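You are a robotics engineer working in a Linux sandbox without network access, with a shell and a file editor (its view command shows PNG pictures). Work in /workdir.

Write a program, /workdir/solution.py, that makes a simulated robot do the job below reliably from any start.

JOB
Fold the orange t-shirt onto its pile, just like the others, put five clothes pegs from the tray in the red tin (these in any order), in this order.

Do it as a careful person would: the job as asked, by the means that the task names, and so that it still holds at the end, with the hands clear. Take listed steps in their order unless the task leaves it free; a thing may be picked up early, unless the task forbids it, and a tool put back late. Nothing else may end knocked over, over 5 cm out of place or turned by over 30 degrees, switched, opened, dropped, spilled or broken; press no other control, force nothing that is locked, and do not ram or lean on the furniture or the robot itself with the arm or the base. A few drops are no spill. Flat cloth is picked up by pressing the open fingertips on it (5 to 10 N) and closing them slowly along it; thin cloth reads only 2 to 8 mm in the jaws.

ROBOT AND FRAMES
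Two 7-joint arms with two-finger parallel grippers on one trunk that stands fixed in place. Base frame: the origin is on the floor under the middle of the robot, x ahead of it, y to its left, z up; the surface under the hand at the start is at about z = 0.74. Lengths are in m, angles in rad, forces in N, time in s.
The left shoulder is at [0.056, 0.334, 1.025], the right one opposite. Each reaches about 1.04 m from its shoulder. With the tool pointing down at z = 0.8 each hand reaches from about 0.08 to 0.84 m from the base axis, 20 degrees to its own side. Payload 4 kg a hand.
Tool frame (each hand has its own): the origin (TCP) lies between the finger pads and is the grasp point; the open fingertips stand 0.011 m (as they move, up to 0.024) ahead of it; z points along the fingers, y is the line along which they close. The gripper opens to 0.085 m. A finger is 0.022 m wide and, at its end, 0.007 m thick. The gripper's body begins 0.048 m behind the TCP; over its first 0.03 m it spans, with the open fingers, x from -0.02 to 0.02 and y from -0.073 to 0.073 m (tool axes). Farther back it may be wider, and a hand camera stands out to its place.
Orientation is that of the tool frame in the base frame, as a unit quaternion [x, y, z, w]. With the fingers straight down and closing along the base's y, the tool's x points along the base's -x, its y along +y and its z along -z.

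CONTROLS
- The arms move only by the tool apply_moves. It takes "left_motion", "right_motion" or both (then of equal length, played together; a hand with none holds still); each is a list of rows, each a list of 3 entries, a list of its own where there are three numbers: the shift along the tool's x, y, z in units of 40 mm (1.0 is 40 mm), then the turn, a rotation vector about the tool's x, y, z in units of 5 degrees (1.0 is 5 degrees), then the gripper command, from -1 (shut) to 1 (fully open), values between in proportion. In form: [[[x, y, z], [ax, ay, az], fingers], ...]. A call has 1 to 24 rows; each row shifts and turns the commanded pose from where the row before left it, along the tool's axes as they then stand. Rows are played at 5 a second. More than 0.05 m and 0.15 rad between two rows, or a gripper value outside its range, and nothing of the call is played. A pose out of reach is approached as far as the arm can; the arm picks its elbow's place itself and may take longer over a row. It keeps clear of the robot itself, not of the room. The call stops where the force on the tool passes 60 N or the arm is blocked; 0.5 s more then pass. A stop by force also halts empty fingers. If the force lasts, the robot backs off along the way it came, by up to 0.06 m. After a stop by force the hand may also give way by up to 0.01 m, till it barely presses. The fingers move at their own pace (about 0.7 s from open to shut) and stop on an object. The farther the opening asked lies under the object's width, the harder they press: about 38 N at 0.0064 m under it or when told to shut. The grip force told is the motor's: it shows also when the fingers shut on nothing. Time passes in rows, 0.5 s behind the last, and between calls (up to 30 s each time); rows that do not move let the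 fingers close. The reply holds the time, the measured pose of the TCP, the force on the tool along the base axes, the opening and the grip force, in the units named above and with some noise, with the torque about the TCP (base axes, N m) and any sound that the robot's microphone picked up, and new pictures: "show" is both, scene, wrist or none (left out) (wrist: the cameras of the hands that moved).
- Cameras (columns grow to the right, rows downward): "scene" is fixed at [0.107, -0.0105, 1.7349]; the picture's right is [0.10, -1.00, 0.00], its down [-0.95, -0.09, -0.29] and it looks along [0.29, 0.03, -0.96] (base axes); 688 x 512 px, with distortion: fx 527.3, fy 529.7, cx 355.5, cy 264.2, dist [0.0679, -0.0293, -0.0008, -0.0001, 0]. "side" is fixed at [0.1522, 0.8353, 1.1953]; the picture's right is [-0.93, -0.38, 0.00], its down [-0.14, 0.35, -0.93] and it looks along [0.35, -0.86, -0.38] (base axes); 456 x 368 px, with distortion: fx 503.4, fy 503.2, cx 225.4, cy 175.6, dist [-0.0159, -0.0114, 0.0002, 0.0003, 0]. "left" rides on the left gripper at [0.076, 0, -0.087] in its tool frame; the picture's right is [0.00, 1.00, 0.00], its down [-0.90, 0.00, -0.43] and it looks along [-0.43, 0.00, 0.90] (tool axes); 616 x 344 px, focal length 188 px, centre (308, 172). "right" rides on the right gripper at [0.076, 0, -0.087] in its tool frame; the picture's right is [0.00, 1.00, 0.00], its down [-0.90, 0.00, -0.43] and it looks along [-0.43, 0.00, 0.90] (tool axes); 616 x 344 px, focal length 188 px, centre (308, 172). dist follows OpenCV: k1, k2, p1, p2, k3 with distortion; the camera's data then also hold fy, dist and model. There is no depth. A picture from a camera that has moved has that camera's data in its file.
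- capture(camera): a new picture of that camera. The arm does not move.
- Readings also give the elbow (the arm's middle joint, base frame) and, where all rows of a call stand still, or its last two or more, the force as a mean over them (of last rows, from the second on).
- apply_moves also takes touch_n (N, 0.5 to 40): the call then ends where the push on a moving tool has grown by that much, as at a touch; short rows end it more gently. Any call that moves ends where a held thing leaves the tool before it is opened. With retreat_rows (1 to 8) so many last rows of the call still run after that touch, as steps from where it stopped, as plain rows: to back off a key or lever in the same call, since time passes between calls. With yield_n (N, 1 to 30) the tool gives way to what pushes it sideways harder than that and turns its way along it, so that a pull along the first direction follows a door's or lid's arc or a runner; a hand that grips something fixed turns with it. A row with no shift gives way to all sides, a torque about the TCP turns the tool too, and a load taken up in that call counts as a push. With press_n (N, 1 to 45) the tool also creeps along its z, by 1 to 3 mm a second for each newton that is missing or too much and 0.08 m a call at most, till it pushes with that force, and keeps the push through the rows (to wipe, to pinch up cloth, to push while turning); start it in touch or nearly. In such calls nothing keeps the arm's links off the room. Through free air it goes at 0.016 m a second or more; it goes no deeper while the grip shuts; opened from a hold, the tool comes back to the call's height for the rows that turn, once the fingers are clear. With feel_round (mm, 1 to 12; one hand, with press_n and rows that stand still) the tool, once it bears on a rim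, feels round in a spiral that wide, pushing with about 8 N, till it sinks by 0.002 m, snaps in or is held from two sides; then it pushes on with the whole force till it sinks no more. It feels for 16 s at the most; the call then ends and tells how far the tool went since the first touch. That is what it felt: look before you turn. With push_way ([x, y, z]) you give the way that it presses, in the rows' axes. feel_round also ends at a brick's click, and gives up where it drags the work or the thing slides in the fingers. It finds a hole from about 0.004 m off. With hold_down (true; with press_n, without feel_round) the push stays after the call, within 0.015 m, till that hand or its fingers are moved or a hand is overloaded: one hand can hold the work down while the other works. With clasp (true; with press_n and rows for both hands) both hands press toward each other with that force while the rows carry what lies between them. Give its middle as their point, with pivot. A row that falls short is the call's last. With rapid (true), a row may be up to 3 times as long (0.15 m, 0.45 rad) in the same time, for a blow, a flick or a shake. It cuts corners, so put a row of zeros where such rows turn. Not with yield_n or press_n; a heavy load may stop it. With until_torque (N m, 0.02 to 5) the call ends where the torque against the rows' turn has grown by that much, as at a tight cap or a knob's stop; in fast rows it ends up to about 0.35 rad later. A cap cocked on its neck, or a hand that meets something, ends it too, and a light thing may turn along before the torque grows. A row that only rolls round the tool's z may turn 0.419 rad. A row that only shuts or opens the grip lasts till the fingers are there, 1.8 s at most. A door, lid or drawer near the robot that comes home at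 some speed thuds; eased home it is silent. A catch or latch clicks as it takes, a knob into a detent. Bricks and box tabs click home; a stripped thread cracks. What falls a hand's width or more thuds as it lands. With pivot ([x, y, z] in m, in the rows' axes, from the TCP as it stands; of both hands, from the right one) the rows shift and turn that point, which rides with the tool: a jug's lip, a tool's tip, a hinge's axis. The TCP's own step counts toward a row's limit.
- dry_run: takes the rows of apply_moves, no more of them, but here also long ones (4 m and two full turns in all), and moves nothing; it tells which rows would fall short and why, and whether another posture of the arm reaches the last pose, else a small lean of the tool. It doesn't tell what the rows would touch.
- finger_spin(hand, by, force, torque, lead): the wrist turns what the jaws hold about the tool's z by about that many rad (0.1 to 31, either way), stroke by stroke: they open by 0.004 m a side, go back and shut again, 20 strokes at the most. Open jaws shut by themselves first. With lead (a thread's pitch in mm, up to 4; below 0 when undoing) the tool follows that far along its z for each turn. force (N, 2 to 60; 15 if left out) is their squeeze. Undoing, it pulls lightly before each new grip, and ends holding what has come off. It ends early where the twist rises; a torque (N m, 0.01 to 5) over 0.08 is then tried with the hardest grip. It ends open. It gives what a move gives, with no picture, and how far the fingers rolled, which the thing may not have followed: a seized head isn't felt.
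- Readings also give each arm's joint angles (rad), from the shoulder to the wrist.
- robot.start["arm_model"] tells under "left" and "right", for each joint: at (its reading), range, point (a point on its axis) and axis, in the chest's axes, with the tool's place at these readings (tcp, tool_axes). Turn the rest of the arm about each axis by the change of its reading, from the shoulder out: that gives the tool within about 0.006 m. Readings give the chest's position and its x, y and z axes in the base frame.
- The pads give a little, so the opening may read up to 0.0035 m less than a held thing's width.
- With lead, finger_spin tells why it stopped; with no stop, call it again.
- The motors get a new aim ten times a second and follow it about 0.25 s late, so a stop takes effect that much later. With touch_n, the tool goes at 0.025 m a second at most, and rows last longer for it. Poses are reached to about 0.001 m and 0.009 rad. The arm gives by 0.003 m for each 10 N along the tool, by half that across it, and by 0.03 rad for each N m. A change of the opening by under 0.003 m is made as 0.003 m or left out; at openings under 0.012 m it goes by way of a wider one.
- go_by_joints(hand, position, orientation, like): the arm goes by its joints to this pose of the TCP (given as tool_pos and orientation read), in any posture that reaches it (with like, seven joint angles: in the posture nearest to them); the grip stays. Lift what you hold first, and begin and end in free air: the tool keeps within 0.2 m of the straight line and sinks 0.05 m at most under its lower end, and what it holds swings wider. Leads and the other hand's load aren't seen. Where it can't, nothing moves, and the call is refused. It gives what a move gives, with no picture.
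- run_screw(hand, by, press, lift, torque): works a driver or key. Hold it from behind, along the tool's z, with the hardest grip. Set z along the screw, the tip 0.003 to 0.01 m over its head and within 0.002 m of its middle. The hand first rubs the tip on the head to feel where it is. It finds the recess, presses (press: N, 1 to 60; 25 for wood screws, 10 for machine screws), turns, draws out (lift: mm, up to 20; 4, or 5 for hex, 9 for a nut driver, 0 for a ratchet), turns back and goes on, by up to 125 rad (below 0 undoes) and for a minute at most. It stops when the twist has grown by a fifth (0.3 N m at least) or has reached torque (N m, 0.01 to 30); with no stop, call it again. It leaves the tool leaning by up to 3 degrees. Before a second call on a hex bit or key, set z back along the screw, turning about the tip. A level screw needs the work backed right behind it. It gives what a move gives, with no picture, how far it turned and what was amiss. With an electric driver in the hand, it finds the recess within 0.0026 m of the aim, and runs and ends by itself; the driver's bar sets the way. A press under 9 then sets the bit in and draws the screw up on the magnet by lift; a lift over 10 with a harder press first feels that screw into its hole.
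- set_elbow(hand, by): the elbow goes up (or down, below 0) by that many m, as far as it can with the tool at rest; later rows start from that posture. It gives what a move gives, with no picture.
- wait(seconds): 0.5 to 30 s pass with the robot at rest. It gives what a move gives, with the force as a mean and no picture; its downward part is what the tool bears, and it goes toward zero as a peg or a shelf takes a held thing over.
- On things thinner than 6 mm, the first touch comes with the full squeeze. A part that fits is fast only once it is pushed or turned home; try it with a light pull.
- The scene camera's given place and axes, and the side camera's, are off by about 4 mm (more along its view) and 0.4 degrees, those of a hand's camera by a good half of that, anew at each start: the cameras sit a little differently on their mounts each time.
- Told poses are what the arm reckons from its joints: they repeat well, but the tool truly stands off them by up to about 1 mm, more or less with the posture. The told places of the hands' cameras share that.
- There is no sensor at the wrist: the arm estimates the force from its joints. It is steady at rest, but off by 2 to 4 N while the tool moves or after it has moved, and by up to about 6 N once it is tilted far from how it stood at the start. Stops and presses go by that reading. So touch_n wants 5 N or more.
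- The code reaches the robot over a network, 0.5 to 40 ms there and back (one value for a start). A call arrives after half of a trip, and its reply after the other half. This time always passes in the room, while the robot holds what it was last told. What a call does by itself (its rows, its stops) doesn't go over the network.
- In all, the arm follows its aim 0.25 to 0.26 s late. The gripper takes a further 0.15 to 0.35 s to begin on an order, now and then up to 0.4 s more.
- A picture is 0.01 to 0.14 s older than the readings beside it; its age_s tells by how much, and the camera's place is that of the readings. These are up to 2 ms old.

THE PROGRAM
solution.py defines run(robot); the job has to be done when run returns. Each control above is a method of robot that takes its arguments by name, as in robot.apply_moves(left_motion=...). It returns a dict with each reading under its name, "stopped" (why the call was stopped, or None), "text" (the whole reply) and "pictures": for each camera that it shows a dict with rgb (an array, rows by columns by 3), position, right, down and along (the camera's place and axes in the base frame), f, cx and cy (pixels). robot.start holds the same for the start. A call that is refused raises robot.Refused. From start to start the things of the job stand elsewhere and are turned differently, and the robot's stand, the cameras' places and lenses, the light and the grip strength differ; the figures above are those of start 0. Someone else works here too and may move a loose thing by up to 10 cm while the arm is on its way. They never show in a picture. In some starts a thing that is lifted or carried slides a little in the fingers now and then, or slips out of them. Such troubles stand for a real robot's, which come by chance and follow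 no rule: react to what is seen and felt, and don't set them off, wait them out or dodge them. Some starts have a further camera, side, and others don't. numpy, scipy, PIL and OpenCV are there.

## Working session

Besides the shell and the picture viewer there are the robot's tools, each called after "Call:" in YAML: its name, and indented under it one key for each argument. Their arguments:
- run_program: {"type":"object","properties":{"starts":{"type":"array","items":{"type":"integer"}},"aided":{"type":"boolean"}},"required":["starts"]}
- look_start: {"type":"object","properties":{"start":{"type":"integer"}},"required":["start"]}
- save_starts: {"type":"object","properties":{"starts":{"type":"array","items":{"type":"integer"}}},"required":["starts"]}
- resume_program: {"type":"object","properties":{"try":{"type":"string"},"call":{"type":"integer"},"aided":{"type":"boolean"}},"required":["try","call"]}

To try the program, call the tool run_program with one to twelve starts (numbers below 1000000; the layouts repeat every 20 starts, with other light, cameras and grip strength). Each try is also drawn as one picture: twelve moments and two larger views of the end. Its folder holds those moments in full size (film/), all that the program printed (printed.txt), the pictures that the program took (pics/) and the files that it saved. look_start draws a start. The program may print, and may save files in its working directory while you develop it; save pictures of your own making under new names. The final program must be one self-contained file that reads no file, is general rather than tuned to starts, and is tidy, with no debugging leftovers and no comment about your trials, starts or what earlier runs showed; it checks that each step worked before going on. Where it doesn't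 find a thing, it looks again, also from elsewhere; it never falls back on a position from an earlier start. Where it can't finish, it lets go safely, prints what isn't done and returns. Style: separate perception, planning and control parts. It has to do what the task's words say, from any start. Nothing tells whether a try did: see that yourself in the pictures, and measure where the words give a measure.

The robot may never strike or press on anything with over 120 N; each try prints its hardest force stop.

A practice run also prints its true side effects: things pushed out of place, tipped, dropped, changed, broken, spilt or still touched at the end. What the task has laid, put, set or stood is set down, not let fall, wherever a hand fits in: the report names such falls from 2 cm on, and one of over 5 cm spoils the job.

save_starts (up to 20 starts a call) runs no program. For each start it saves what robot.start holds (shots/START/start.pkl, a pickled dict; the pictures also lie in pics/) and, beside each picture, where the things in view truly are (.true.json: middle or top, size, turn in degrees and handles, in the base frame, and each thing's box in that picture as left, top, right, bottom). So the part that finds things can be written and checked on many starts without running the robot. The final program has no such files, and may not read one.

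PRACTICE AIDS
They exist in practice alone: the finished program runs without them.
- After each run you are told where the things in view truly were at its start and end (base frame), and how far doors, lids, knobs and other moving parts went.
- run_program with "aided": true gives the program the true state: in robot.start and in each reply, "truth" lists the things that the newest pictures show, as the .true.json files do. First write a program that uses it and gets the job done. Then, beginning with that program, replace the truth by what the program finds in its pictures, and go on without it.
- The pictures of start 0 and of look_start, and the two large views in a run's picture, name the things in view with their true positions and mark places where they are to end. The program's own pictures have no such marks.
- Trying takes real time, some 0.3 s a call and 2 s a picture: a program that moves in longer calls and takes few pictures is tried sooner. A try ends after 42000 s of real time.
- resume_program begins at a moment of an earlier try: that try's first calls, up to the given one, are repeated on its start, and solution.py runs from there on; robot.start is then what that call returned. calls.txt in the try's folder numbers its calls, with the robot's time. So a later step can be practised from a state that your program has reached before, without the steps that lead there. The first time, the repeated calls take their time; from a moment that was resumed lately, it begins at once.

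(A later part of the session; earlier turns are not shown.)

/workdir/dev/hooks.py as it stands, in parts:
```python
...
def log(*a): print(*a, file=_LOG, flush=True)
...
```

View /tmp/a.jpg

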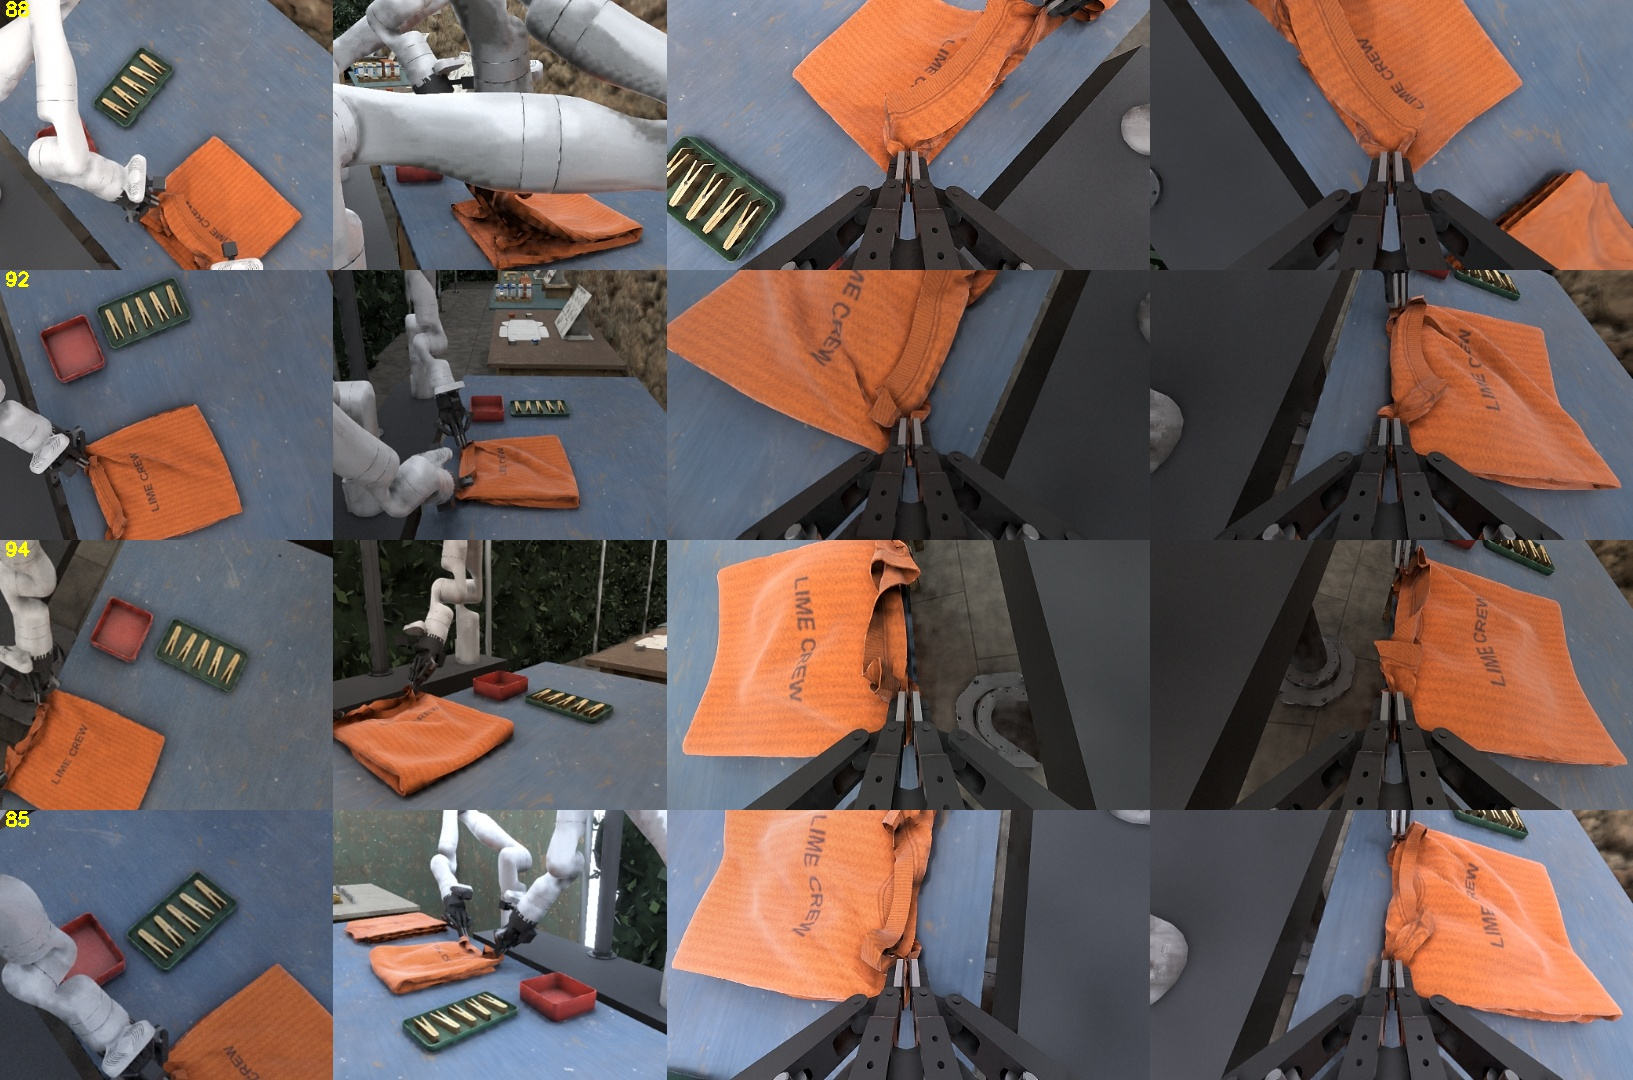

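```bash
cd /workdir; python3 - <<'E'
import glob,re
for r in sorted(glob.glob('runs/019_*'))+sorted(glob.glob('runs/015_*')):
    L=open(r+'/log.txt').read().split('\n')
    i=[k for k,l in enumerate(L) if l.startswith('fold_across')][0]
    P=[k for k in range(i) if L[k].startswith('pinch')][-2]
    V=[k for k in range(P) if L[k].startswith('view')][-1]
    q=lambda l:re.findall(r'g=\d+ q=(\[.*?\])',l)
    print(r[5:],'oor',sum('out of reach' in l for l in L))
    print('   view ',*q(L[V])); print('   pinch',*q(L[P])); print('   end  ',*q(L[i]), 'MISS' in L[i])
E
python3 - <<'E'
import pickle
s=pickle.load(open('/workdir/shots/8/start.pkl','rb'))
for h in ('left','right'): print(h,s['arm_model'][h])
E
```

```text
019_start80 oor 0
   view  [-0.7, 0.1, -1.0, 1.7, 0.1, 1.2, 0.2] [1.4, -0.6, 0.5, 1.7, 0.6, 1.6, -0.8]
   pinch [0.3, 1.5, -0.8, 0.3, 0.6, 0.7, 0.4] [-0.1, 1.5, 0.1, 0.1, -0.4, 1.3, 1.0]
   end   [1.0, 0.7, -0.0, 2.4, 0.3, -0.6, 0.4] [-1.4, 1.0, -0.7, 2.4, -0.2, 0.5, 2.8] False
019_start83 oor 0
   view  [-0.5, 0.1, -0.8, 1.7, 0.0, 1.2, 0.2] [0.4, -0.3, 0.4, 1.7, 0.1, 1.3, 0.0]
   pinch [0.3, 1.6, -0.9, 0.4, 0.5, 0.5, 0.5] [-0.2, 1.6, 0.4, 0.1, -0.9, 1.2, 1.1]
   end   [0.9, 0.7, -0.1, 2.2, 0.3, -0.5, 0.4] [-1.2, 0.8, -0.5, 2.4, -0.5, 0.5, 3.1] False
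019_start84 oor 0
   view  [-0.5, 0.1, -0.8, 1.7, 0.0, 1.2, 0.2] [0.4, -0.3, 0.4, 1.7, 0.1, 1.3, 0.1]
   pinch [0.3, 1.6, -0.8, 0.4, 0.5, 0.5, 0.4] [-0.2, 1.5, 0.4, 0.2, -0.9, 1.2, 1.1]
   end   [1.0, 0.7, -0.0, 2.2, 0.4, -0.5, 0.3] [-1.3, 0.8, -0.5, 2.4, -0.5, 0.5, 3.1] False
019_start85 oor 0
   view  [-0.8, 0.1, -1.2, 1.7, 0.1, 1.2, 0.1] [1.3, -0.6, 0.5, 1.7, 0.6, 1.6, -0.7]
   pinch [0.3, 1.5, -0.9, 0.3, 0.7, 0.7, 0.4] [-0.1, 1.4, 0.0, 0.2, -0.4, 1.3, 1.0]
   end   [1.1, 0.7, 0.0, 2.4, 0.1, -0.6, 0.2] [-1.4, 1.0, -0.7, 2.4, -0.1, 0.5, 2.7] False
019_start86 oor 12
   view  [-0.5, 0.1, -0.8, 1.7, 0.0, 1.2, 0.2] [0.3, -0.1, 0.0, 1.5, 0.1, 1.3, -0.3]
   pinch [0.1, 1.6, -0.9, 0.3, 0.4, 0.7, 0.8] [-0.1, 1.5, -0.2, 0.2, -0.4, 1.0, 1.0]
   end   [-0.1, 0.7, -1.1, 2.5, -0.6, -0.7, 1.2] [-1.1, 0.8, -0.9, 2.3, -0.5, 0.5, 2.6] True
019_start87 oor 0
   view  [-0.7, 0.1, -1.0, 1.7, 0.0, 1.2, 0.2] [1.1, -0.4, 0.7, 1.7, 0.4, 1.4, -0.4]
   pinch [0.2, 1.6, -1.1, 0.3, 0.6, 0.5, 0.6] [2.9, -1.6, 1.8, 0.1, 0.7, 1.1, 1.1]
   end   [0.7, 0.7, -0.1, 2.3, 0.5, -0.5, 0.4] [1.6, -1.4, 1.8, 2.4, 1.1, 0.7, 1.2] False
019_start88 oor 12
   view  [-0.8, 0.1, -1.2, 1.7, 0.1, 1.2, 0.1] [1.3, -0.4, 0.5, 1.7, 0.5, 1.5, -0.8]
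   pinch [0.2, 1.5, -0.9, 0.3, 0.6, 1.0, 0.5] [3.1, -1.5, 1.8, 0.2, 1.1, 1.2, 0.7]
   end   [-0.1, 1.0, -1.7, 2.4, 1.7, 1.2, -1.5] [2.7, -1.7, 0.5, 2.5, 1.2, 2.0, -1.0] True
019_start92 oor 0
   view  [-0.8, 0.1, -1.1, 1.7, 0.1, 1.2, 0.2] [1.4, -0.6, 0.6, 1.7, 0.6, 1.6, -0.7]
   pinch [0.3, 1.5, -0.9, 0.4, 0.7, 0.7, 0.4] [-0.1, 1.5, 0.0, 0.2, -0.4, 1.3, 1.0]
   end   [1.3, 0.7, 0.1, 2.4, -0.2, -0.5, 0.1] [-1.4, 1.1, -0.7, 2.4, -0.1, 0.5, 2.7] False
019_start94 oor 0
   view  [-0.4, 0.1, -0.7, 1.7, 0.0, 1.2, 0.2] [0.2, -0.1, 0.2, 1.6, 0.0, 1.3, 0.0]
   pinch [0.2, 1.5, -0.8, 0.3, 0.4, 0.6, 0.5] [-0.2, 1.5, 0.0, 0.1, -0.5, 1.2, 1.1]
   end   [0.8, 0.7, -0.2, 2.3, 0.2, -0.5, 0.6] [-1.3, 1.0, -0.6, 2.4, -0.3, 0.5, 2.9] False
019_start96 oor 0
   view  [-0.5, 0.1, -0.8, 1.7, 0.0, 1.2, 0.2] [0.4, -0.3, 0.4, 1.7, 0.1, 1.3, 0.1]
   pinch [0.3, 1.5, -0.8, 0.4, 0.5, 0.5, 0.4] [-0.2, 1.5, 0.5, 0.0, -0.9, 1.3, 1.1]
   end   [1.1, 0.7, 0.0, 2.2, 0.4, -0.5, 0.3] [-1.3, 0.8, -0.5, 2.4, -0.5, 0.5, 3.1] False
019_start98 oor 18
   view  [-0.5, 0.1, -0.8, 1.7, 0.0, 1.2, 0.2] [1.3, -0.2, 0.9, 1.6, 0.4, 1.3, -0.4]
   pinch [0.2, 1.6, -0.9, 0.3, 0.4, 0.6, 0.7] [-0.1, 1.5, -0.2, 0.1, -0.3, 1.1, 1.1]
   end   [0.2, 1.0, -1.1, 2.5, -0.6, -1.1, 1.3] [-1.2, 1.0, -0.8, 2.4, -0.3, 0.4, 2.7] True
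019_start99 oor 0
   view  [-0.4, 0.1, -0.7, 1.7, 0.0, 1.2, 0.2] [0.2, -0.1, 0.1, 1.6, 0.0, 1.3, -0.0]
   pinch [0.2, 1.6, -0.8, 0.3, 0.4, 0.6, 0.6] [-0.2, 1.5, 0.0, 0.2, -0.6, 1.1, 1.1]
   end   [0.7, 0.7, -0.2, 2.3, 0.3, -0.5, 0.7] [-1.2, 1.0, -0.7, 2.4, -0.3, 0.4, 2.8] False
015_start60 oor 0
   view  [-0.8, 0.1, -1.2, 1.7, 0.1, 1.2, 0.1] [1.4, -0.6, 0.5, 1.8, 0.6, 1.6, -0.8]
   pinch [0.3, 1.5, -0.9, 0.3, 0.7, 0.7, 0.4] [-0.0, 1.5, -0.0, 0.2, -0.3, 1.2, 0.9]
   end   [0.5, 0.8, -0.4, 2.3, 0.6, -0.3, 0.7] [-1.1, 1.1, -0.7, 2.4, -0.1, 0.5, 2.7] False
015_start61 oor 0
   view  [-0.4, 0.1, -0.6, 1.7, -0.0, 1.2, 0.2] [0.4, -0.3, 0.3, 1.7, 0.1, 1.3, -0.0]
   pinch [0.3, 1.6, -0.8, 0.3, 0.4, 0.6, 0.6] [-0.2, 1.5, 0.3, 0.1, -0.8, 1.3, 1.0]
   end   [0.3, 0.8, -0.6, 2.2, 0.4, -0.2, 1.0] [-1.0, 0.8, -0.5, 2.3, -0.3, 0.6, 3.0] False
015_start62 oor 0
   view  [-0.7, 0.1, -1.1, 1.7, 0.1, 1.2, 0.2] [1.3, -0.6, 0.5, 1.7, 0.6, 1.6, -0.7]
   pinch [0.3, 1.5, -0.8, 0.4, 0.6, 0.7, 0.4] [-0.1, 1.5, 0.0, 0.1, -0.4, 1.3, 1.0]
   end   [1.3, 0.7, 0.0, 2.4, -0.3, -0.5, 0.2] [-1.4, 1.1, -0.7, 2.4, -0.1, 0.5, 2.7] False
015_start63 oor 0
   view  [-0.2, 0.1, -0.5, 1.7, -0.0, 1.2, 0.3] [0.3, -0.3, 0.4, 1.6, 0.1, 1.3, 0.1]
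   pinch [0.3, 1.6, -0.7, 0.4, 0.3, 0.4, 0.6] [-0.2, 1.5, 0.4, 0.1, -0.9, 1.3, 1.2]
   end   [0.5, 0.8, -0.6, 2.1, 0.3, -0.2, 1.0] [-1.1, 0.8, -0.5, 2.2, -0.2, 0.7, 2.9] False
015_start65 oor 0
   view  [-0.9, 0.2, -1.3, 1.7, 0.2, 1.2, 0.1] [1.4, -0.6, 0.5, 1.7, 0.6, 1.6, -0.7]
   pinch [0.3, 1.5, -0.9, 0.3, 0.7, 0.8, 0.3] [-0.1, 1.4, -0.0, 0.2, -0.4, 1.2, 0.9]
   end   [0.5, 0.8, -0.4, 2.3, 0.7, -0.4, 0.7] [-1.2, 1.0, -0.7, 2.4, 0.0, 0.6, 2.7] False
015_start68 oor 0
   view  [-0.7, 0.1, -1.1, 1.7, 0.1, 1.2, 0.2] [1.4, -0.4, 0.5, 1.7, 0.5, 1.5, -0.9]
   pinch [0.2, 1.5, -0.9, 0.3, 0.6, 0.8, 0.5] [-0.0, 1.5, -0.1, 0.2, -0.2, 1.2, 0.8]
   end   [-0.3, 1.2, -0.8, 2.4, 0.9, -0.2, 1.1] [-1.0, 1.0, -0.8, 2.4, -0.1, 0.4, 2.6] False
015_start69 oor 0
   view  [-0.9, 0.2, -1.3, 1.7, 0.2, 1.2, 0.1] [1.5, -0.6, 0.6, 1.7, 0.7, 1.6, -0.8]
   pinch [0.3, 1.5, -0.9, 0.4, 0.7, 0.7, 0.4] [-0.1, 1.5, 0.0, 0.1, -0.4, 1.3, 1.0]
   end   [0.5, 0.7, -0.4, 2.3, 0.7, -0.4, 0.6] [-1.2, 0.9, -0.7, 2.4, 0.0, 0.5, 2.6] False
015_start70 oor 0
   view  [-0.9, 0.2, -1.3, 1.7, 0.1, 1.2, 0.1] [1.3, -0.5, 0.5, 1.7, 0.5, 1.5, -0.8]
   pinch [0.2, 1.5, -0.9, 0.4, 0.7, 0.8, 0.4] [-0.1, 1.4, -0.0, 0.2, -0.3, 1.3, 0.9]
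   end   [1.3, 0.7, -0.0, 2.5, -0.5, -0.7, -0.0] [-1.4, 1.1, -0.7, 2.4, -0.1, 0.5, 2.6] False
015_start74 oor 0
   view  [-0.4, 0.1, -0.7, 1.7, 0.0, 1.2, 0.2] [0.2, -0.1, 0.2, 1.6, 0.0, 1.2, 0.0]
   pinch [0.2, 1.6, -0.9, 0.3, 0.4, 0.5, 0.6] [-0.2, 1.6, 0.0, 0.1, -0.6, 1.2, 1.1]
   end   [0.7, 0.7, -0.2, 2.3, 0.3, -0.5, 0.6] [-1.2, 0.9, -0.6, 2.4, -0.4, 0.4, 2.9] False
015_start76 oor 0
   view  [-0.3, 0.1, -0.6, 1.7, -0.0, 1.2, 0.3] [0.3, -0.3, 0.4, 1.7, 0.1, 1.3, 0.1]
   pinch [0.3, 1.5, -0.7, 0.4, 0.4, 0.5, 0.5] [-0.2, 1.5, 0.4, 0.2, -0.8, 1.3, 1.1]
   end   [0.4, 0.8, -0.6, 2.1, 0.4, -0.2, 1.0] [-1.2, 0.8, -0.5, 2.2, -0.2, 0.7, 2.9] False
015_start77 oor 0
   view  [-0.6, 0.1, -0.9, 1.7, 0.1, 1.2, 0.2] [1.3, -0.7, 0.6, 1.7, 0.6, 1.6, -0.6]
   pinch [0.3, 1.5, -0.8, 0.4, 0.6, 0.6, 0.3] [-0.2, 1.5, 0.1, 0.1, -0.5, 1.3, 1.1]
   end   [1.1, 0.7, 0.0, 2.2, 0.4, -0.4, -0.2] [-1.3, 0.8, -0.4, 2.4, -0.6, 0.6, 2.8] False
015_start78 oor 0
   view  [-0.2, 0.0, -0.5, 1.7, -0.0, 1.2, 0.3] [1.3, -0.3, 0.9, 1.6, 0.4, 1.3, -0.5]
   pinch [0.2, 1.6, -0.8, 0.4, 0.2, 0.5, 0.7] [-0.1, 1.5, -0.2, 0.2, -0.4, 1.1, 1.1]
   end   [0.1, 0.9, -0.7, 2.2, 0.3, -0.1, 1.3] [-0.9, 0.8, -0.7, 2.3, -0.3, 0.5, 2.7] False
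left {'at': [0.04433, 0.49498, 0.69935, 1.51355, -0.32707, 1.25297, -2.44556], 'range': [[-3.05433, 3.05433], [-2.19911, 2.19911], [-3.05433, 3.05433], [0.03491, 2.53073], [-3.05433, 3.05433], [-2.04204, 2.04204], [-3.05433, 3.05433]], 'point': [[0.06, 0.33, -0.1284], [0.0602, 0.3354, 0.0], [0.1604, 0.3373, 0.1851], [0.2636, 0.3278, 0.3683], [0.4186, 0.4502, 0.3012], [0.4957, 0.5148, 0.2681], [0.4958, 0.5147, 0.1006]], 'axis': [[0.0, 0.0, -1.0], [0.0444, 0.999, 0.0], [0.4746, -0.0211, 0.88], [-0.532, 0.7896, 0.3058], [0.7273, 0.6111, -0.3126], [-0.6431, 0.7658, 0.0007], [-0.0004, 0.0005, -1.0]], 'slides': [False, False, False, False, False, False, False], 'tcp': [0.4957, 0.5148, -0.0414], 'tool_axes': [[-1.0, -0.0025, 0.0004], [-0.0025, 1.0, 0.0005], [-0.0004, 0.0005, -1.0]]}
right {'at': [0.77231, 0.40422, -0.04241, 1.55526, 0.01798, 1.18246, 2.32356], 'range': [[-3.05433, 3.05433], [-2.19911, 2.19911], [-3.05433, 3.05433], [0.03491, 2.53073], [-3.05433, 3.05433], [-2.04204, 2.04204], [-3.05433, 3.05433]], 'point': [[0.06, -0.33, -0.1284], [0.0638, -0.3339, 0.0], [0.1275, -0.2807, 0.1934], [0.1821, -0.2185, 0.3869], [0.3094, -0.0733, 0.3081], [0.3763, -0.0017, 0.268], [0.3762, -0.0015, 0.1006]], 'axis': [[0.0, 0.0, 1.0], [-0.6978, 0.7163, 0.0], [-0.2818, -0.2745, -0.9194], [-0.7251, 0.6885, 0.0167], [-0.6327, -0.6755, 0.3786], [-0.7299, 0.6836, 0.0], [-0.0001, 0.0, 1.0]], 'slides': [False, False, False, False, False, False, False], 'tcp': [0.3762, -0.0015, -0.0415], 'tool_axes': [[-1.0, -0.0001, -0.0001], [-0.0001, 1.0, 0.0], [0.0001, 0.0, -1.0]]}
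```

```bash
cd /workdir; grep -n "out of reach" -B2 -A2 runs/019_start86/log.txt runs/019_start98/log.txt | cut -c14-330; grep -c "out of reach" runs/01[2-9]*/log.txt | grep -v ":0"; sed -n 1,44p runs/019_start88/log.txt | grep -v truth | cut -c1-250
```

```text
t86/log.txt-55-pinch        t=128.1 real=3294 | l [0.933, -0.007, 0.75] F=[0.6, 1.2, 6.7] w=0.0032 g=44 q=[0.1, 1.5, -0.8, 0.4, 0.4, 0.6, 0.7] | r [0.925, -0.203, 0.75] F=[0.7, -2.4, 7.1] w=0.0028 g=44 q=[-0.1, 1.4, -0.2, 0.5, -0.4, 0.8, 1.1]
t86/log.txt-56-   truth [[0.317, -0.169, 0.767], [0.312, -0.058, 0.766], [0.836, -0.114, 0.761], [0.829, -0.067, 0.77]] [0.973, -0.096, 0.742] 0.777 0.53
t86/log.txt:57:     ! left hand out of reach, approached as far as the arm can: row 14 (row 14: joint 4 at its end (1 is at the shoulder); short by 0.008 m and 0.105 rad) | stopped= None
t86/log.txt:58:     ! left hand out of reach, approached as far as the arm can: row 1 (row 1: joint 4 at its end (1 is at the shoulder); short by 0.01 m and 0.122 rad) | stopped= None
t86/log.txt:59:     ! left hand out of reach, approached as far as the arm can: row 1 (row 1: joint 4 at its end (1 is at the shoulder); short by 0.009 m and 0.105 rad) | stopped= None
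t86/log.txt:60:     ! left hand out of reach, approached as far as the arm can: row 1 (row 1: joint 4 at its end (1 is at the shoulder); short by 0.009 m and 0.105 rad) | stopped= None
t86/log.txt:61:     ! left hand out of reach, approached as far as the arm can: row 1 (row 1: joint 4 at its end (1 is at the shoulder); short by 0.008 m and 0.105 rad) | stopped= None
t86/log.txt:62:     ! left hand out of reach, approached as far as the arm can: row 1 (row 1: joint 4 at its end (1 is at the shoulder); short by 0.008 m and 0.105 rad) | stopped= None
t86/log.txt-63-fold_across  t=140.0 real=4542 | l [0.367, -0.005, 0.862] MISS 0.103 q=[-0.096, 0.737, -1.1, 2.529, -0.583, -0.717, 1.161] F=[-1.3, -0.3, -2.4] w=0.0032 g=44 q=[-0.1, 0.7, -1.1, 2.5, -0.6, -0.7, 1.2] | r [0.359, -0.199, 0.861] MISS 0.091 q=[-1.103, 0.829, -0.946, 2.344, -0.546, 0.457, 2.583] F=[0.2, -
t86/log.txt:64:     ! left hand out of reach, approached as far as the arm can: row 1 (row 1: joint 4 at its end (1 is at the shoulder); short by 0.008 m and 0.105 rad) | stopped= None
t86/log.txt:65:     ! left hand out of reach, approached as far as the arm can: row 1 (row 1: joint 4 at its end (1 is at the shoulder); short by 0.008 m and 0.105 rad) | stopped= None
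t86/log.txt:66:     ! left hand out of reach, approached as far as the arm can: row 1 (row 1: joint 4 at its end (1 is at the shoulder); short by 0.008 m and 0.087 rad) | stopped= None
t86/log.txt:67:     ! left hand out of reach, approached as far as the arm can: row 1 (row 1: joint 4 at its end (1 is at the shoulder); short by 0.008 m and 0.087 rad) | stopped= None
t86/log.txt:68:     ! left hand out of reach, approached as far as the arm can: row 1 (row 1: joint 4 at its end (1 is at the shoulder); short by 0.007 m and 0.07 rad) | stopped= None
t86/log.txt:69:     ! left hand out of reach, approached as far as the arm can: row 1 (row 1: joint 4 at its end (1 is at the shoulder); short by 0.007 m and 0.07 rad) | stopped= None
t86/log.txt-70-fold_across  t=144.8 real=5400 | l [0.366, -0.007, 0.861] MISS 0.102 q=[-0.141, 1.093, -1.482, 2.534, -0.92, -1.133, 1.497] F=[0.6, -1.7, -0.5] w=0.0032 g=44 q=[-0.1, 1.1, -1.5, 2.5, -0.9, -1.1, 1.5] | r [0.355, -0.199, 0.859] MISS 0.088 q=[-1.117, 0.859, -0.944, 2.349, -0.536, 0.456, 2.604] F=[0.4, -
t86/log.txt-71-   truth [[0.386, -0.171, 0.767], [0.38, -0.058, 0.763], [0.488, -0.055, 0.748], [0.504, -0.19, 0.749]] [0.406, -0.091, 0.831] 0.886 0.23

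t98/log.txt-54-pinch        t=124.3 real=3466 | l [0.925, -0.057, 0.752] F=[-0.6, 1.1, 6.5] w=0.0049 g=4 q=[0.1, 1.5, -0.9, 0.5, 0.4, 0.5, 0.6] | r [0.921, -0.249, 0.75] F=[2.6, -1.6, 6.1] w=0.0042 g=5 q=[-0.2, 1.4, -0.3, 0.5, -0.4, 0.9, 1.1]
t98/log.txt-55-   truth [[0.307, -0.18, 0.768], [0.311, -0.118, 0.765], [0.823, -0.211, 0.755], [0.823, -0.097, 0.771]] [0.956, -0.145, 0.742] 0.774 0.52
t98/log.txt:56:     ! left hand out of reach, approached as far as the arm can: row 14 (row 14: joint 4 at its end (1 is at the shoulder); short by 0.003 m and 0.035 rad) | stopped= None
t98/log.txt:57:     ! left hand out of reach, approached as far as the arm can: row 1 (row 1: joint 4 at its end (1 is at the shoulder); short by 0.006 m and 0.052 rad) | stopped= None
t98/log.txt:58:     ! left hand out of reach, approached as far as the arm can: row 1 (row 1: joint 4 at its end (1 is at the shoulder); short by 0.014 m and 0.122 rad) | stopped= None
t98/log.txt:59:     ! left hand out of reach, approached as far as the arm can: row 1 (row 1: joint 4 at its end (1 is at the shoulder); short by 0.012 m and 0.105 rad) | stopped= None
t98/log.txt:60:     ! left hand out of reach, approached as far as the arm can: row 1 (row 1: joint 4 at its end (1 is at the shoulder); short by 0.012 m and 0.105 rad) | stopped= None
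t98/log.txt:61:     ! left hand out of reach, approached as far as the arm can: row 1 (row 1: joint 4 at its end (1 is at the shoulder); short by 0.012 m and 0.105 rad) | stopped= None
t98/log.txt-62-fold_across  t=137.9 real=4249 | l [0.331, -0.056, 0.811] MISS 0.045 q=[0.161, 1.038, -1.089, 2.527, -0.588, -1.073, 1.278] F=[-1.3, -1.9, 2.2] w=0.0046 g=4 q=[0.2, 1.0, -1.1, 2.5, -0.6, -1.1, 1.3] | r [0.324, -0.244, 0.797] MISS 0.023 q=[-1.22, 1.026, -0.812, 2.37, -0.325, 0.393, 2.662] F=[-0.5, -0.9
t98/log.txt:63:     ! left hand out of reach, approached as far as the arm can: row 1 (row 1: joint 4 at its end (1 is at the shoulder); short by 0.012 m and 0.105 rad) | stopped= None
t98/log.txt:64:     ! left hand out of reach, approached as far as the arm can: row 1 (row 1: joint 4 at its end (1 is at the shoulder); short by 0.011 m and 0.105 rad) | stopped= None
t98/log.txt:65:     ! left hand out of reach, approached as far as the arm can: row 1 (row 1: joint 4 at its end (1 is at the shoulder); short by 0.01 m and 0.087 rad) | stopped= None
t98/log.txt:66:     ! left hand out of reach, approached as far as the arm can: row 1 (row 1: joint 4 at its end (1 is at the shoulder); short by 0.009 m and 0.07 rad) | stopped= None
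t98/log.txt:67:     ! left hand out of reach, approached as far as the arm can: row 1 (row 1: joint 4 at its end (1 is at the shoulder); short by 0.009 m and 0.07 rad) | stopped= None
t98/log.txt:68:     ! left hand out of reach, approached as far as the arm can: row 1 (row 1: joint 4 at its end (1 is at the shoulder); short by 0.008 m and 0.07 rad) | stopped= None
t98/log.txt-69-fold_across  t=142.7 real=4646 | l [0.331, -0.059, 0.803] MISS 0.038 q=[0.117, 1.494, -1.489, 2.531, -0.75, -1.546, 1.621] F=[-0.3, 0.0, 1.5] w=0.0046 g=3 q=[0.1, 1.5, -1.5, 2.5, -0.8, -1.5, 1.6] | r [0.321, -0.244, 0.786] F=[0.6, 1.0, -1.7] w=0.0034 g=4 q=[-1.2, 1.1, -0.8, 2.4, -0.3, 0.4, 2.7]
t98/log.txt-70-   truth [[0.375, -0.18, 0.763], [0.38, -0.111, 0.752], [0.417, -0.186, 0.768], [0.493, -0.187, 0.761]] [0.365, -0.142, 0.776] 0.821 0.25
t98/log.txt-71-let_go       t=145.0 real=4813 | l [0.331, -0.059, 0.803] F=[-0.6, 0.0, 1.6] w=0.0357 g=0 q=[0.1, 1.5, -1.5, 2.5, -0.8, -1.5, 1.6] | r [0.321, -0.244, 0.786] F=[0.5, 0.8, -1.6] w=0.0350 g=0 q=[-1.2, 1.1, -0.8, 2.4, -0.3, 0.4, 2.7]
t98/log.txt:72:     ! left hand out of reach, approached as far as the arm can: row 2 (row 2: joint 4 at its end (1 is at the shoulder); short by 0.036 m and 0.0 rad) | stopped= None
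t98/log.txt:73:     ! left hand out of reach, approached as far as the arm can: row 1 (row 1: joint 4 at its end (1 is at the shoulder); short by 0.032 m and 0.0 rad) | stopped= None
t98/log.txt:74:     ! left hand out of reach, approached as far as the arm can: row 1 (row 1: joint 4 at its end (1 is at the shoulder); short by 0.03 m and 0.0 rad) | stopped= None
t98/log.txt:75:     ! left hand out of reach, approached as far as the arm can: row 1 (row 1: joint 4 at its end (1 is at the shoulder); short by 0.029 m and 0.017 rad) | stopped= None
t98/log.txt:76:     ! left hand out of reach, approached as far as the arm can: row 1 (row 1: joint 4 at its end (1 is at the shoulder); short by 0.027 m and 0.017 rad) | stopped= None
t98/log.txt:77:     ! left hand out of reach, approached as far as the arm can: row 1 (row 1: joint 4 at its end (1 is at the shoulder); short by 0.026 m and 0.017 rad) | stopped= None
t98/log.txt-78-lift_off     t=150.0 real=4926 | l [0.323, -0.046, 0.856] MISS 0.054 q=[0.07, 1.133, -1.489, 2.532, -0.941, -1.271, 1.478] F=[-0.7, -0.6, 2.6] w=0.0357 g=0 q=[0.1, 1.1, -1.5, 2.5, -0.9, -1.3, 1.5] | r [0.313, -0.307, 0.864] F=[0.5, 0.9, -2.9] w=0.0350 g=0 q=[-1.4, 0.8, -0.9, 2.2, -0.3, 0.8, 2.6]
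t98/log.txt-79-view         t=154.9 real=4941 | l [0.42, 0.22, 1.051] F=[-1.8, -0.7, 2.0] w=0.0851 g=0 q=[-0.7, 0.9, -2.0, 1.7, -2.3, -1.7, 2.4] | r [0.561, -0.148, 1.018] F=[-0.1, 0.0, -0.7] w=0.0851 g=0 q=[0.3, 0.3, -0.2, 1.7, 0.3, 0.9, -0.7]
runs/012_start0/log.txt:1210
runs/012_start13/log.txt:75
runs/012_start15/log.txt:1332
runs/012_start3/log.txt:3
runs/012_start4/log.txt:1
runs/012_start7/log.txt:1399
runs/013_start40/log.txt:1
runs/013_start43/log.txt:1
runs/013_start50/log.txt:1
runs/013_start57/log.txt:2
runs/017_start60/log.txt:1
runs/019_start86/log.txt:12
runs/019_start88/log.txt:12
runs/019_start98/log.txt:18
     JOINTS left t=9.1 [0.1, 0.0, -0.2, 1.8, -0.0, 1.2, 0.3] [0.3, 0.0, 0.0, 1.8, -0.1, 1.2, 0.3] None
     JOINTS right t=15.8 [-0.2, 0.1, 0.1, 1.3, -0.1, 1.5, 0.3] [-0.1, 0.1, 0.1, 1.3, -0.1, 1.5, 0.3] None
survey       t=16.5 real=53 | l [0.42, 0.219, 1.05] F=[-2.6, 0.5, -0.7] w=0.0851 g=0 q=[0.3, 0.0, 0.0, 1.8, -0.1, 1.2, 0.3] | r [0.506, -0.42, 1.174] F=[-0.8, 0.3, 1.0] w=0.0851 g=0 q=[-0.1, 0.1, 0.1, 1.3, -0.1, 1.5, 0.3]
view         t=18.5 real=60 | l [0.42, 0.22, 1.05] F=[-2.2, 0.4, -0.1] w=0.0851 g=0 q=[0.3, 0.0, 0.0, 1.8, -0.1, 1.2, 0.3] | r [0.698, -0.249, 1.138] F=[-1.2, -0.5, -0.5] w=0.0851 g=0 q=[0.2, 0.5, -0.0, 1.0, 0.1, 1.3, -0.2]
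survey       t=22.0 real=70 | r [0.438, -0.55, 0.859] F=[0.7, 0.7, 0.4] w=0.0401 g=0 q=[-0.4, 0.5, 0.1, 1.8, -0.1, 0.9, 0.3]
rise         t=23.1 real=73 | r [0.439, -0.55, 0.8] F=[-1.3, 0.1, 0.1] w=0.0401 g=0 q=[-0.5, 0.6, 0.1, 1.8, -0.1, 0.7, 0.3]
touch_down   t=25.2 real=78 | r [0.438, -0.551, 0.774] F=[-2.5, -0.5, 0.6] w=0.0405 g=1 q=[-0.5, 0.6, 0.1, 1.9, -0.1, 0.6, 0.3]
rise         t=26.7 real=81 | r [0.438, -0.55, 0.876] F=[0.4, 0.6, -0.3] w=0.0401 g=0 q=[-0.4, 0.5, 0.1, 1.8, -0.1, 0.9, 0.3]
view         t=28.2 real=85 | l [0.42, 0.22, 1.05] F=[-2.1, 0.1, -0.3] w=0.0851 g=0 q=[0.3, 0.0, 0.0, 1.8, -0.1, 1.2, 0.3] | r [0.488, -0.549, 1.023] F=[-1.9, 1.6, -1.9] w=0.0851 g=0 q=[-0.7, 0.2, -0.0, 1.8, -0.3, 0.9, 0.8]
view         t=29.8 real=90 | l [0.421, 0.22, 1.05] F=[-3.0, 0.8, -0.6] w=0.0851 g=0 q=[0.3, 0.0, 0.0, 1.7, -0.0, 1.2, 0.3] | r [0.312, -0.477, 1.021] F=[-0.1, -0.2, 0.8] w=0.0851 g=0 q=[-0.8, -0.3, 0.1, 2.2, -0.4, 1.0, 1.1]
view         t=31.9 real=95 | l [0.42, 0.22, 1.05] F=[-0.9, 0.6, -0.2] w=0.0851 g=0 q=[0.3, 0.0, 0.0, 1.8, -0.1, 1.2, 0.3] | r [0.316, -0.621, 1.022] F=[-1.0, 0.8, -1.0] w=0.0851 g=0 q=[-0.8, 0.0, 0.4, 1.9, -0.5, 1.1, 1.4]
LOOK mid [ 0.44  -0.543] yaw 2.8 0.366 x 0.292 flanks 0.143 -0.142 area 0.0985 hidden 0.00
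view         t=37.1 real=107 | l [0.42, 0.22, 1.05] F=[-1.0, 0.6, -0.1] w=0.0851 g=0 q=[0.3, 0.0, 0.0, 1.8, -0.0, 1.2, 0.3] | r [0.698, -0.099, 1.177] F=[0.1, 1.5, 1.4] w=0.0851 g=0 q=[0.4, 0.7, -0.3, 0.5, 0.4, 1.6, -0.5]
view         t=40.2 real=117 | l [0.42, 0.22, 1.05] F=[-0.9, 1.3, -0.5] w=0.0851 g=0 q=[0.3, 0.0, 0.0, 1.8, -0.0, 1.2, 0.3] | r [0.363, 0.045, 1.174] F=[-0.6, 0.8, 1.5] w=0.0851 g=0 q=[0.9, 0.3, -0.4, 1.2, 0.5, 1.6, -1.2]
view         t=42.4 real=122 | l [0.42, 0.219, 1.05] F=[-2.2, 0.3, -0.2] w=0.0851 g=0 q=[0.3, 0.0, 0.0, 1.8, -0.0, 1.2, 0.3] | r [0.361, -0.237, 1.175] F=[-1.1, 1.6, 0.4] w=0.0851 g=0 q=[0.5, -0.3, 0.0, 1.7, 0.2, 1.4, -0.5]
LOOK mid [ 0.581 -0.099] yaw 0.2 0.703 x 0.760 flanks 0.251 -0.249 area 0.3722 hidden 0.00
pinch        t=48.2 real=166 | l [0.24, 0.137, 0.742] F=[-0.3, 0.5, 0.8] w=0.0503 g=0 q=[0.8, 0.5, -0.1, 2.4, 0.3, 0.2, 0.4] | r [0.751, 0.265, 0.749] F=[-0.2, 1.0, 2.5] w=0.0503 g=0 q=[0.8, 1.4, -0.2, 0.3, 0.6, 0.8, -0.7]
pinch        t=51.3 real=516 | l [0.265, 0.139, 0.742] F=[-5.2, -0.5, 8.6] w=0.0047 g=10 q=[0.7, 0.6, -0.1, 2.4, 0.4, 0.2, 0.4] | r [0.765, 0.243, 0.748] F=[-2.3, 3.1, 6.0] w=0.0021 g=38 q=[0.7, 1.4, -0.1, 0.5, 0.6, 0.7, -0.7]
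fold_side    t=56.0 real=932 | l [0.266, -0.003, 0.753] F=[-1.2, 1.4, 0.9] w=0.0047 g=9 q=[0.8, 0.6, -0.2, 2.0, 0.3, 0.5, 0.3] | r [0.763, -0.131, 0.752] F=[0.3, 1.6, 0.0] w=0.0021 g=39 q=[0.2, 1.3, -0.4, 0.5, 0.4, 1.3, -0.0]
let_go       t=59.2 real=1219 | l [0.265, -0.064, 0.751] F=[-2.5, 2.9, -0.8] w=0.0348 g=0 q=[0.9, 0.7, -0.2, 1.9, 0.3, 0.6, 0.2] | r [0.762, -0.132, 0.751] F=[1.0, 2.6, 0.5] w=0.0348 g=0 q=[0.2, 1.3, -0.4, 0.5, 0.4, 1.3, -0.0]
lift_off     t=61.1 real=1273 | l [0.266, -0.064, 0.86] F=[-1.1, 0.7, -0.5] w=0.0348 g=0 q=[0.9, 0.5, -0.3, 1.8, 0.2, 0.9, 0.3] | r [0.757, -0.134, 0.86] F=[-0.6, 1.8, 1.3] w=0.0348 g=0 q=[0.2, 1.2, -0.4, 0.4, 0.4, 1.5, 0.0]
view         t=63.7 real=1283 | l [0.419, 0.221, 1.05] F=[-2.0, -0.2, -1.0] w=0.0851 g=0 q=[0.3, 0.0, 0.0, 1.8, -0.1, 1.2, 0.3] | r [0.699, -0.209, 1.178] F=[-2.4, 0.2, 2.1] w=0.0851 g=0 q=[0.1, 0.6, -0.4, 0.7, 0.3, 1.5, -0.3]
view         t=66.9 real=1292 | l [0.419, 0.22, 1.05] F=[-1.3, 0.2, -1.2] w=0.0851 g=0 q=[0.3, 0.0, 0.0, 1.8, -0.1, 1.2, 0.3] | r [0.364, -0.067, 1.178] F=[-1.0, 0.5, 0.3] w=0.0851 g=0 q=[0.5, 0.0, -0.6, 1.4, 0.4, 1.5, -1.0]
view         t=69.0 real=1301 | l [0.42, 0.22, 1.05] F=[-2.5, 0.6, -0.9] w=0.0851 g=0 q=[0.3, 0.0, 0.0, 1.8, -0.0, 1.2, 0.3] | r [0.364, -0.349, 1.179] F=[-0.1, 1.4, -0.9] w=0.0851 g=0 q=[0.2, -0.4, 0.2, 1.7, 0.1, 1.3, -0.0]
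LOOK mid [ 0.582 -0.209] yaw 0.4 0.701 x 0.532 flanks 0.263 -0.136 area 0.2867 hidden 0.00
pinch        t=73.7 real=1347 | l [0.243, -0.33, 0.748] F=[-0.5, 1.3, 0.6] w=0.0503 g=0 q=[0.8, 1.0, -0.6, 1.8, -0.2, -0.3, 0.9] | r [0.753, -0.457, 0.741] F=[-0.1, 0.6, 0.7] w=0.0503 g=0 q=[-0.1, 1.3, 0.3, 0.6, -0.3, 1.3, -0.1]
pinch        t=76.9 real=1717 | l [0.266, -0.335, 0.749] F=[-4.6, 1.8, 5.0] w=0.0055 g=9 q=[0.7, 1.1, -0.6, 1.7, -0.2, -0.3, 0.9] | r [0.759, -0.433, 0.742] F=[-0.7, -1.4, 8.8] w=0.0036 g=39 q=[-0.1, 1.3, 0.3, 0.6, -0.3, 1.3, -0.1]
fold_side    t=81.1 real=2185 | l [0.267, -0.188, 0.76] F=[-0.5, 1.2, 2.0] w=0.0047 g=6 q=[0.4, 1.0, -0.7, 2.2, -0.0, -0.5, 0.9] | r [0.756, -0.058, 0.764] F=[-0.1, 0.6, 1.6] w=0.0040 g=39 q=[0.4, 1.3, 0.3, 0.5, -0.3, 1.3, -0.6]
let_go       t=83.7 real=2455 | l [0.266, -0.13, 0.759] F=[-1.8, 1.0, 0.4] w=0.0348 g=0 q=[0.3, 1.0, -0.7, 2.3, 0.1, -0.5, 0.9] | r [0.756, -0.057, 0.766] F=[-0.5, 0.9, 0.8] w=0.0348 g=0 q=[0.4, 1.3, 0.3, 0.5, -0.3, 1.3, -0.6]
lift_off     t=85.7 real=2521 | l [0.266, -0.074, 0.845] F=[-1.7, 0.8, -0.2] w=0.0348 g=0 q=[0.0, 0.8, -0.9, 2.4, 0.1, -0.3, 0.8] | r [0.748, -0.061, 0.873] F=[0.6, -0.7, 0.5] w=0.0348 g=0 q=[0.4, 1.2, 0.3, 0.4, -0.3, 1.5, -0.7]
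view         t=89.0 real=2532 | l [0.42, 0.221, 1.049] F=[-2.3, -0.9, -0.8] w=0.0851 g=0 q=[-0.8, 0.1, -1.2, 1.7, 0.1, 1.2, 0.1] | r [0.699, -0.098, 1.179] F=[-0.7, 0.3, 0.4] w=0.0847 g=0 q=[0.5, 0.7, 0.4, 0.5, -0.1, 1.6, -0.3]
view         t=91.4 real=2542 | l [0.42, 0.22, 1.051] F=[-1.9, 0.2, -1.9] w=0.0851 g=0 q=[-0.8, 0.1, -1.2, 1.7, 0.1, 1.2, 0.1] | r [0.362, 0.041, 1.178] F=[-0.2, 0.8, 0.1] w=0.0847 g=0 q=[1.4, 0.2, 0.4, 1.2, 0.3, 1.5, -1.1]
view         t=93.5 real=2551 | l [0.42, 0.22, 1.049] F=[-2.0, -0.1, -0.4] w=0.0851 g=0 q=[-0.8, 0.1, -1.2, 1.7, 0.1, 1.2, 0.1] | r [0.363, -0.239, 1.179] F=[-0.8, 1.9, -0.5] w=0.0847 g=0 q=[1.3, -0.4, 0.5, 1.7, 0.5, 1.5, -0.8]
LOOK mid [ 0.578 -0.092] yaw 0.9 0.701 x 0.287 flanks 0.142 -0.141 area 0.1907 hidden 0.00
pinch        t=101.3 real=2684 | l [0.884, 0.026, 0.75] F=[-3.4, 1.3, -0.8] w=0.0503 g=0 q=[0.2, 1.5, -0.9, 0.3, 0.6, 1.0, 0.5] | r [0.891, -0.208, 0.749] F=[-1.4, 0.6, 0.7] w=0.0500 g=0 q=[3.1, -1.5, 1.8, 0.2, 1.1, 1.2, 0.7]
pinch        t=104.5 real=2973 | l [0.87, 0.009, 0.749] F=[-1.1, 2.8, 5.8] w=0.0032 g=39 q=[0.1, 1.4, -0.8, 0.5, 0.6, 0.9, 0.4] | r [0.874, -0.188, 0.748] F=[1.1, -0.8, 6.1] w=0.0036 g=39 q=[3.0, -1.5, 1.8, 0.5, 1.1, 1.1, 0.5]
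```

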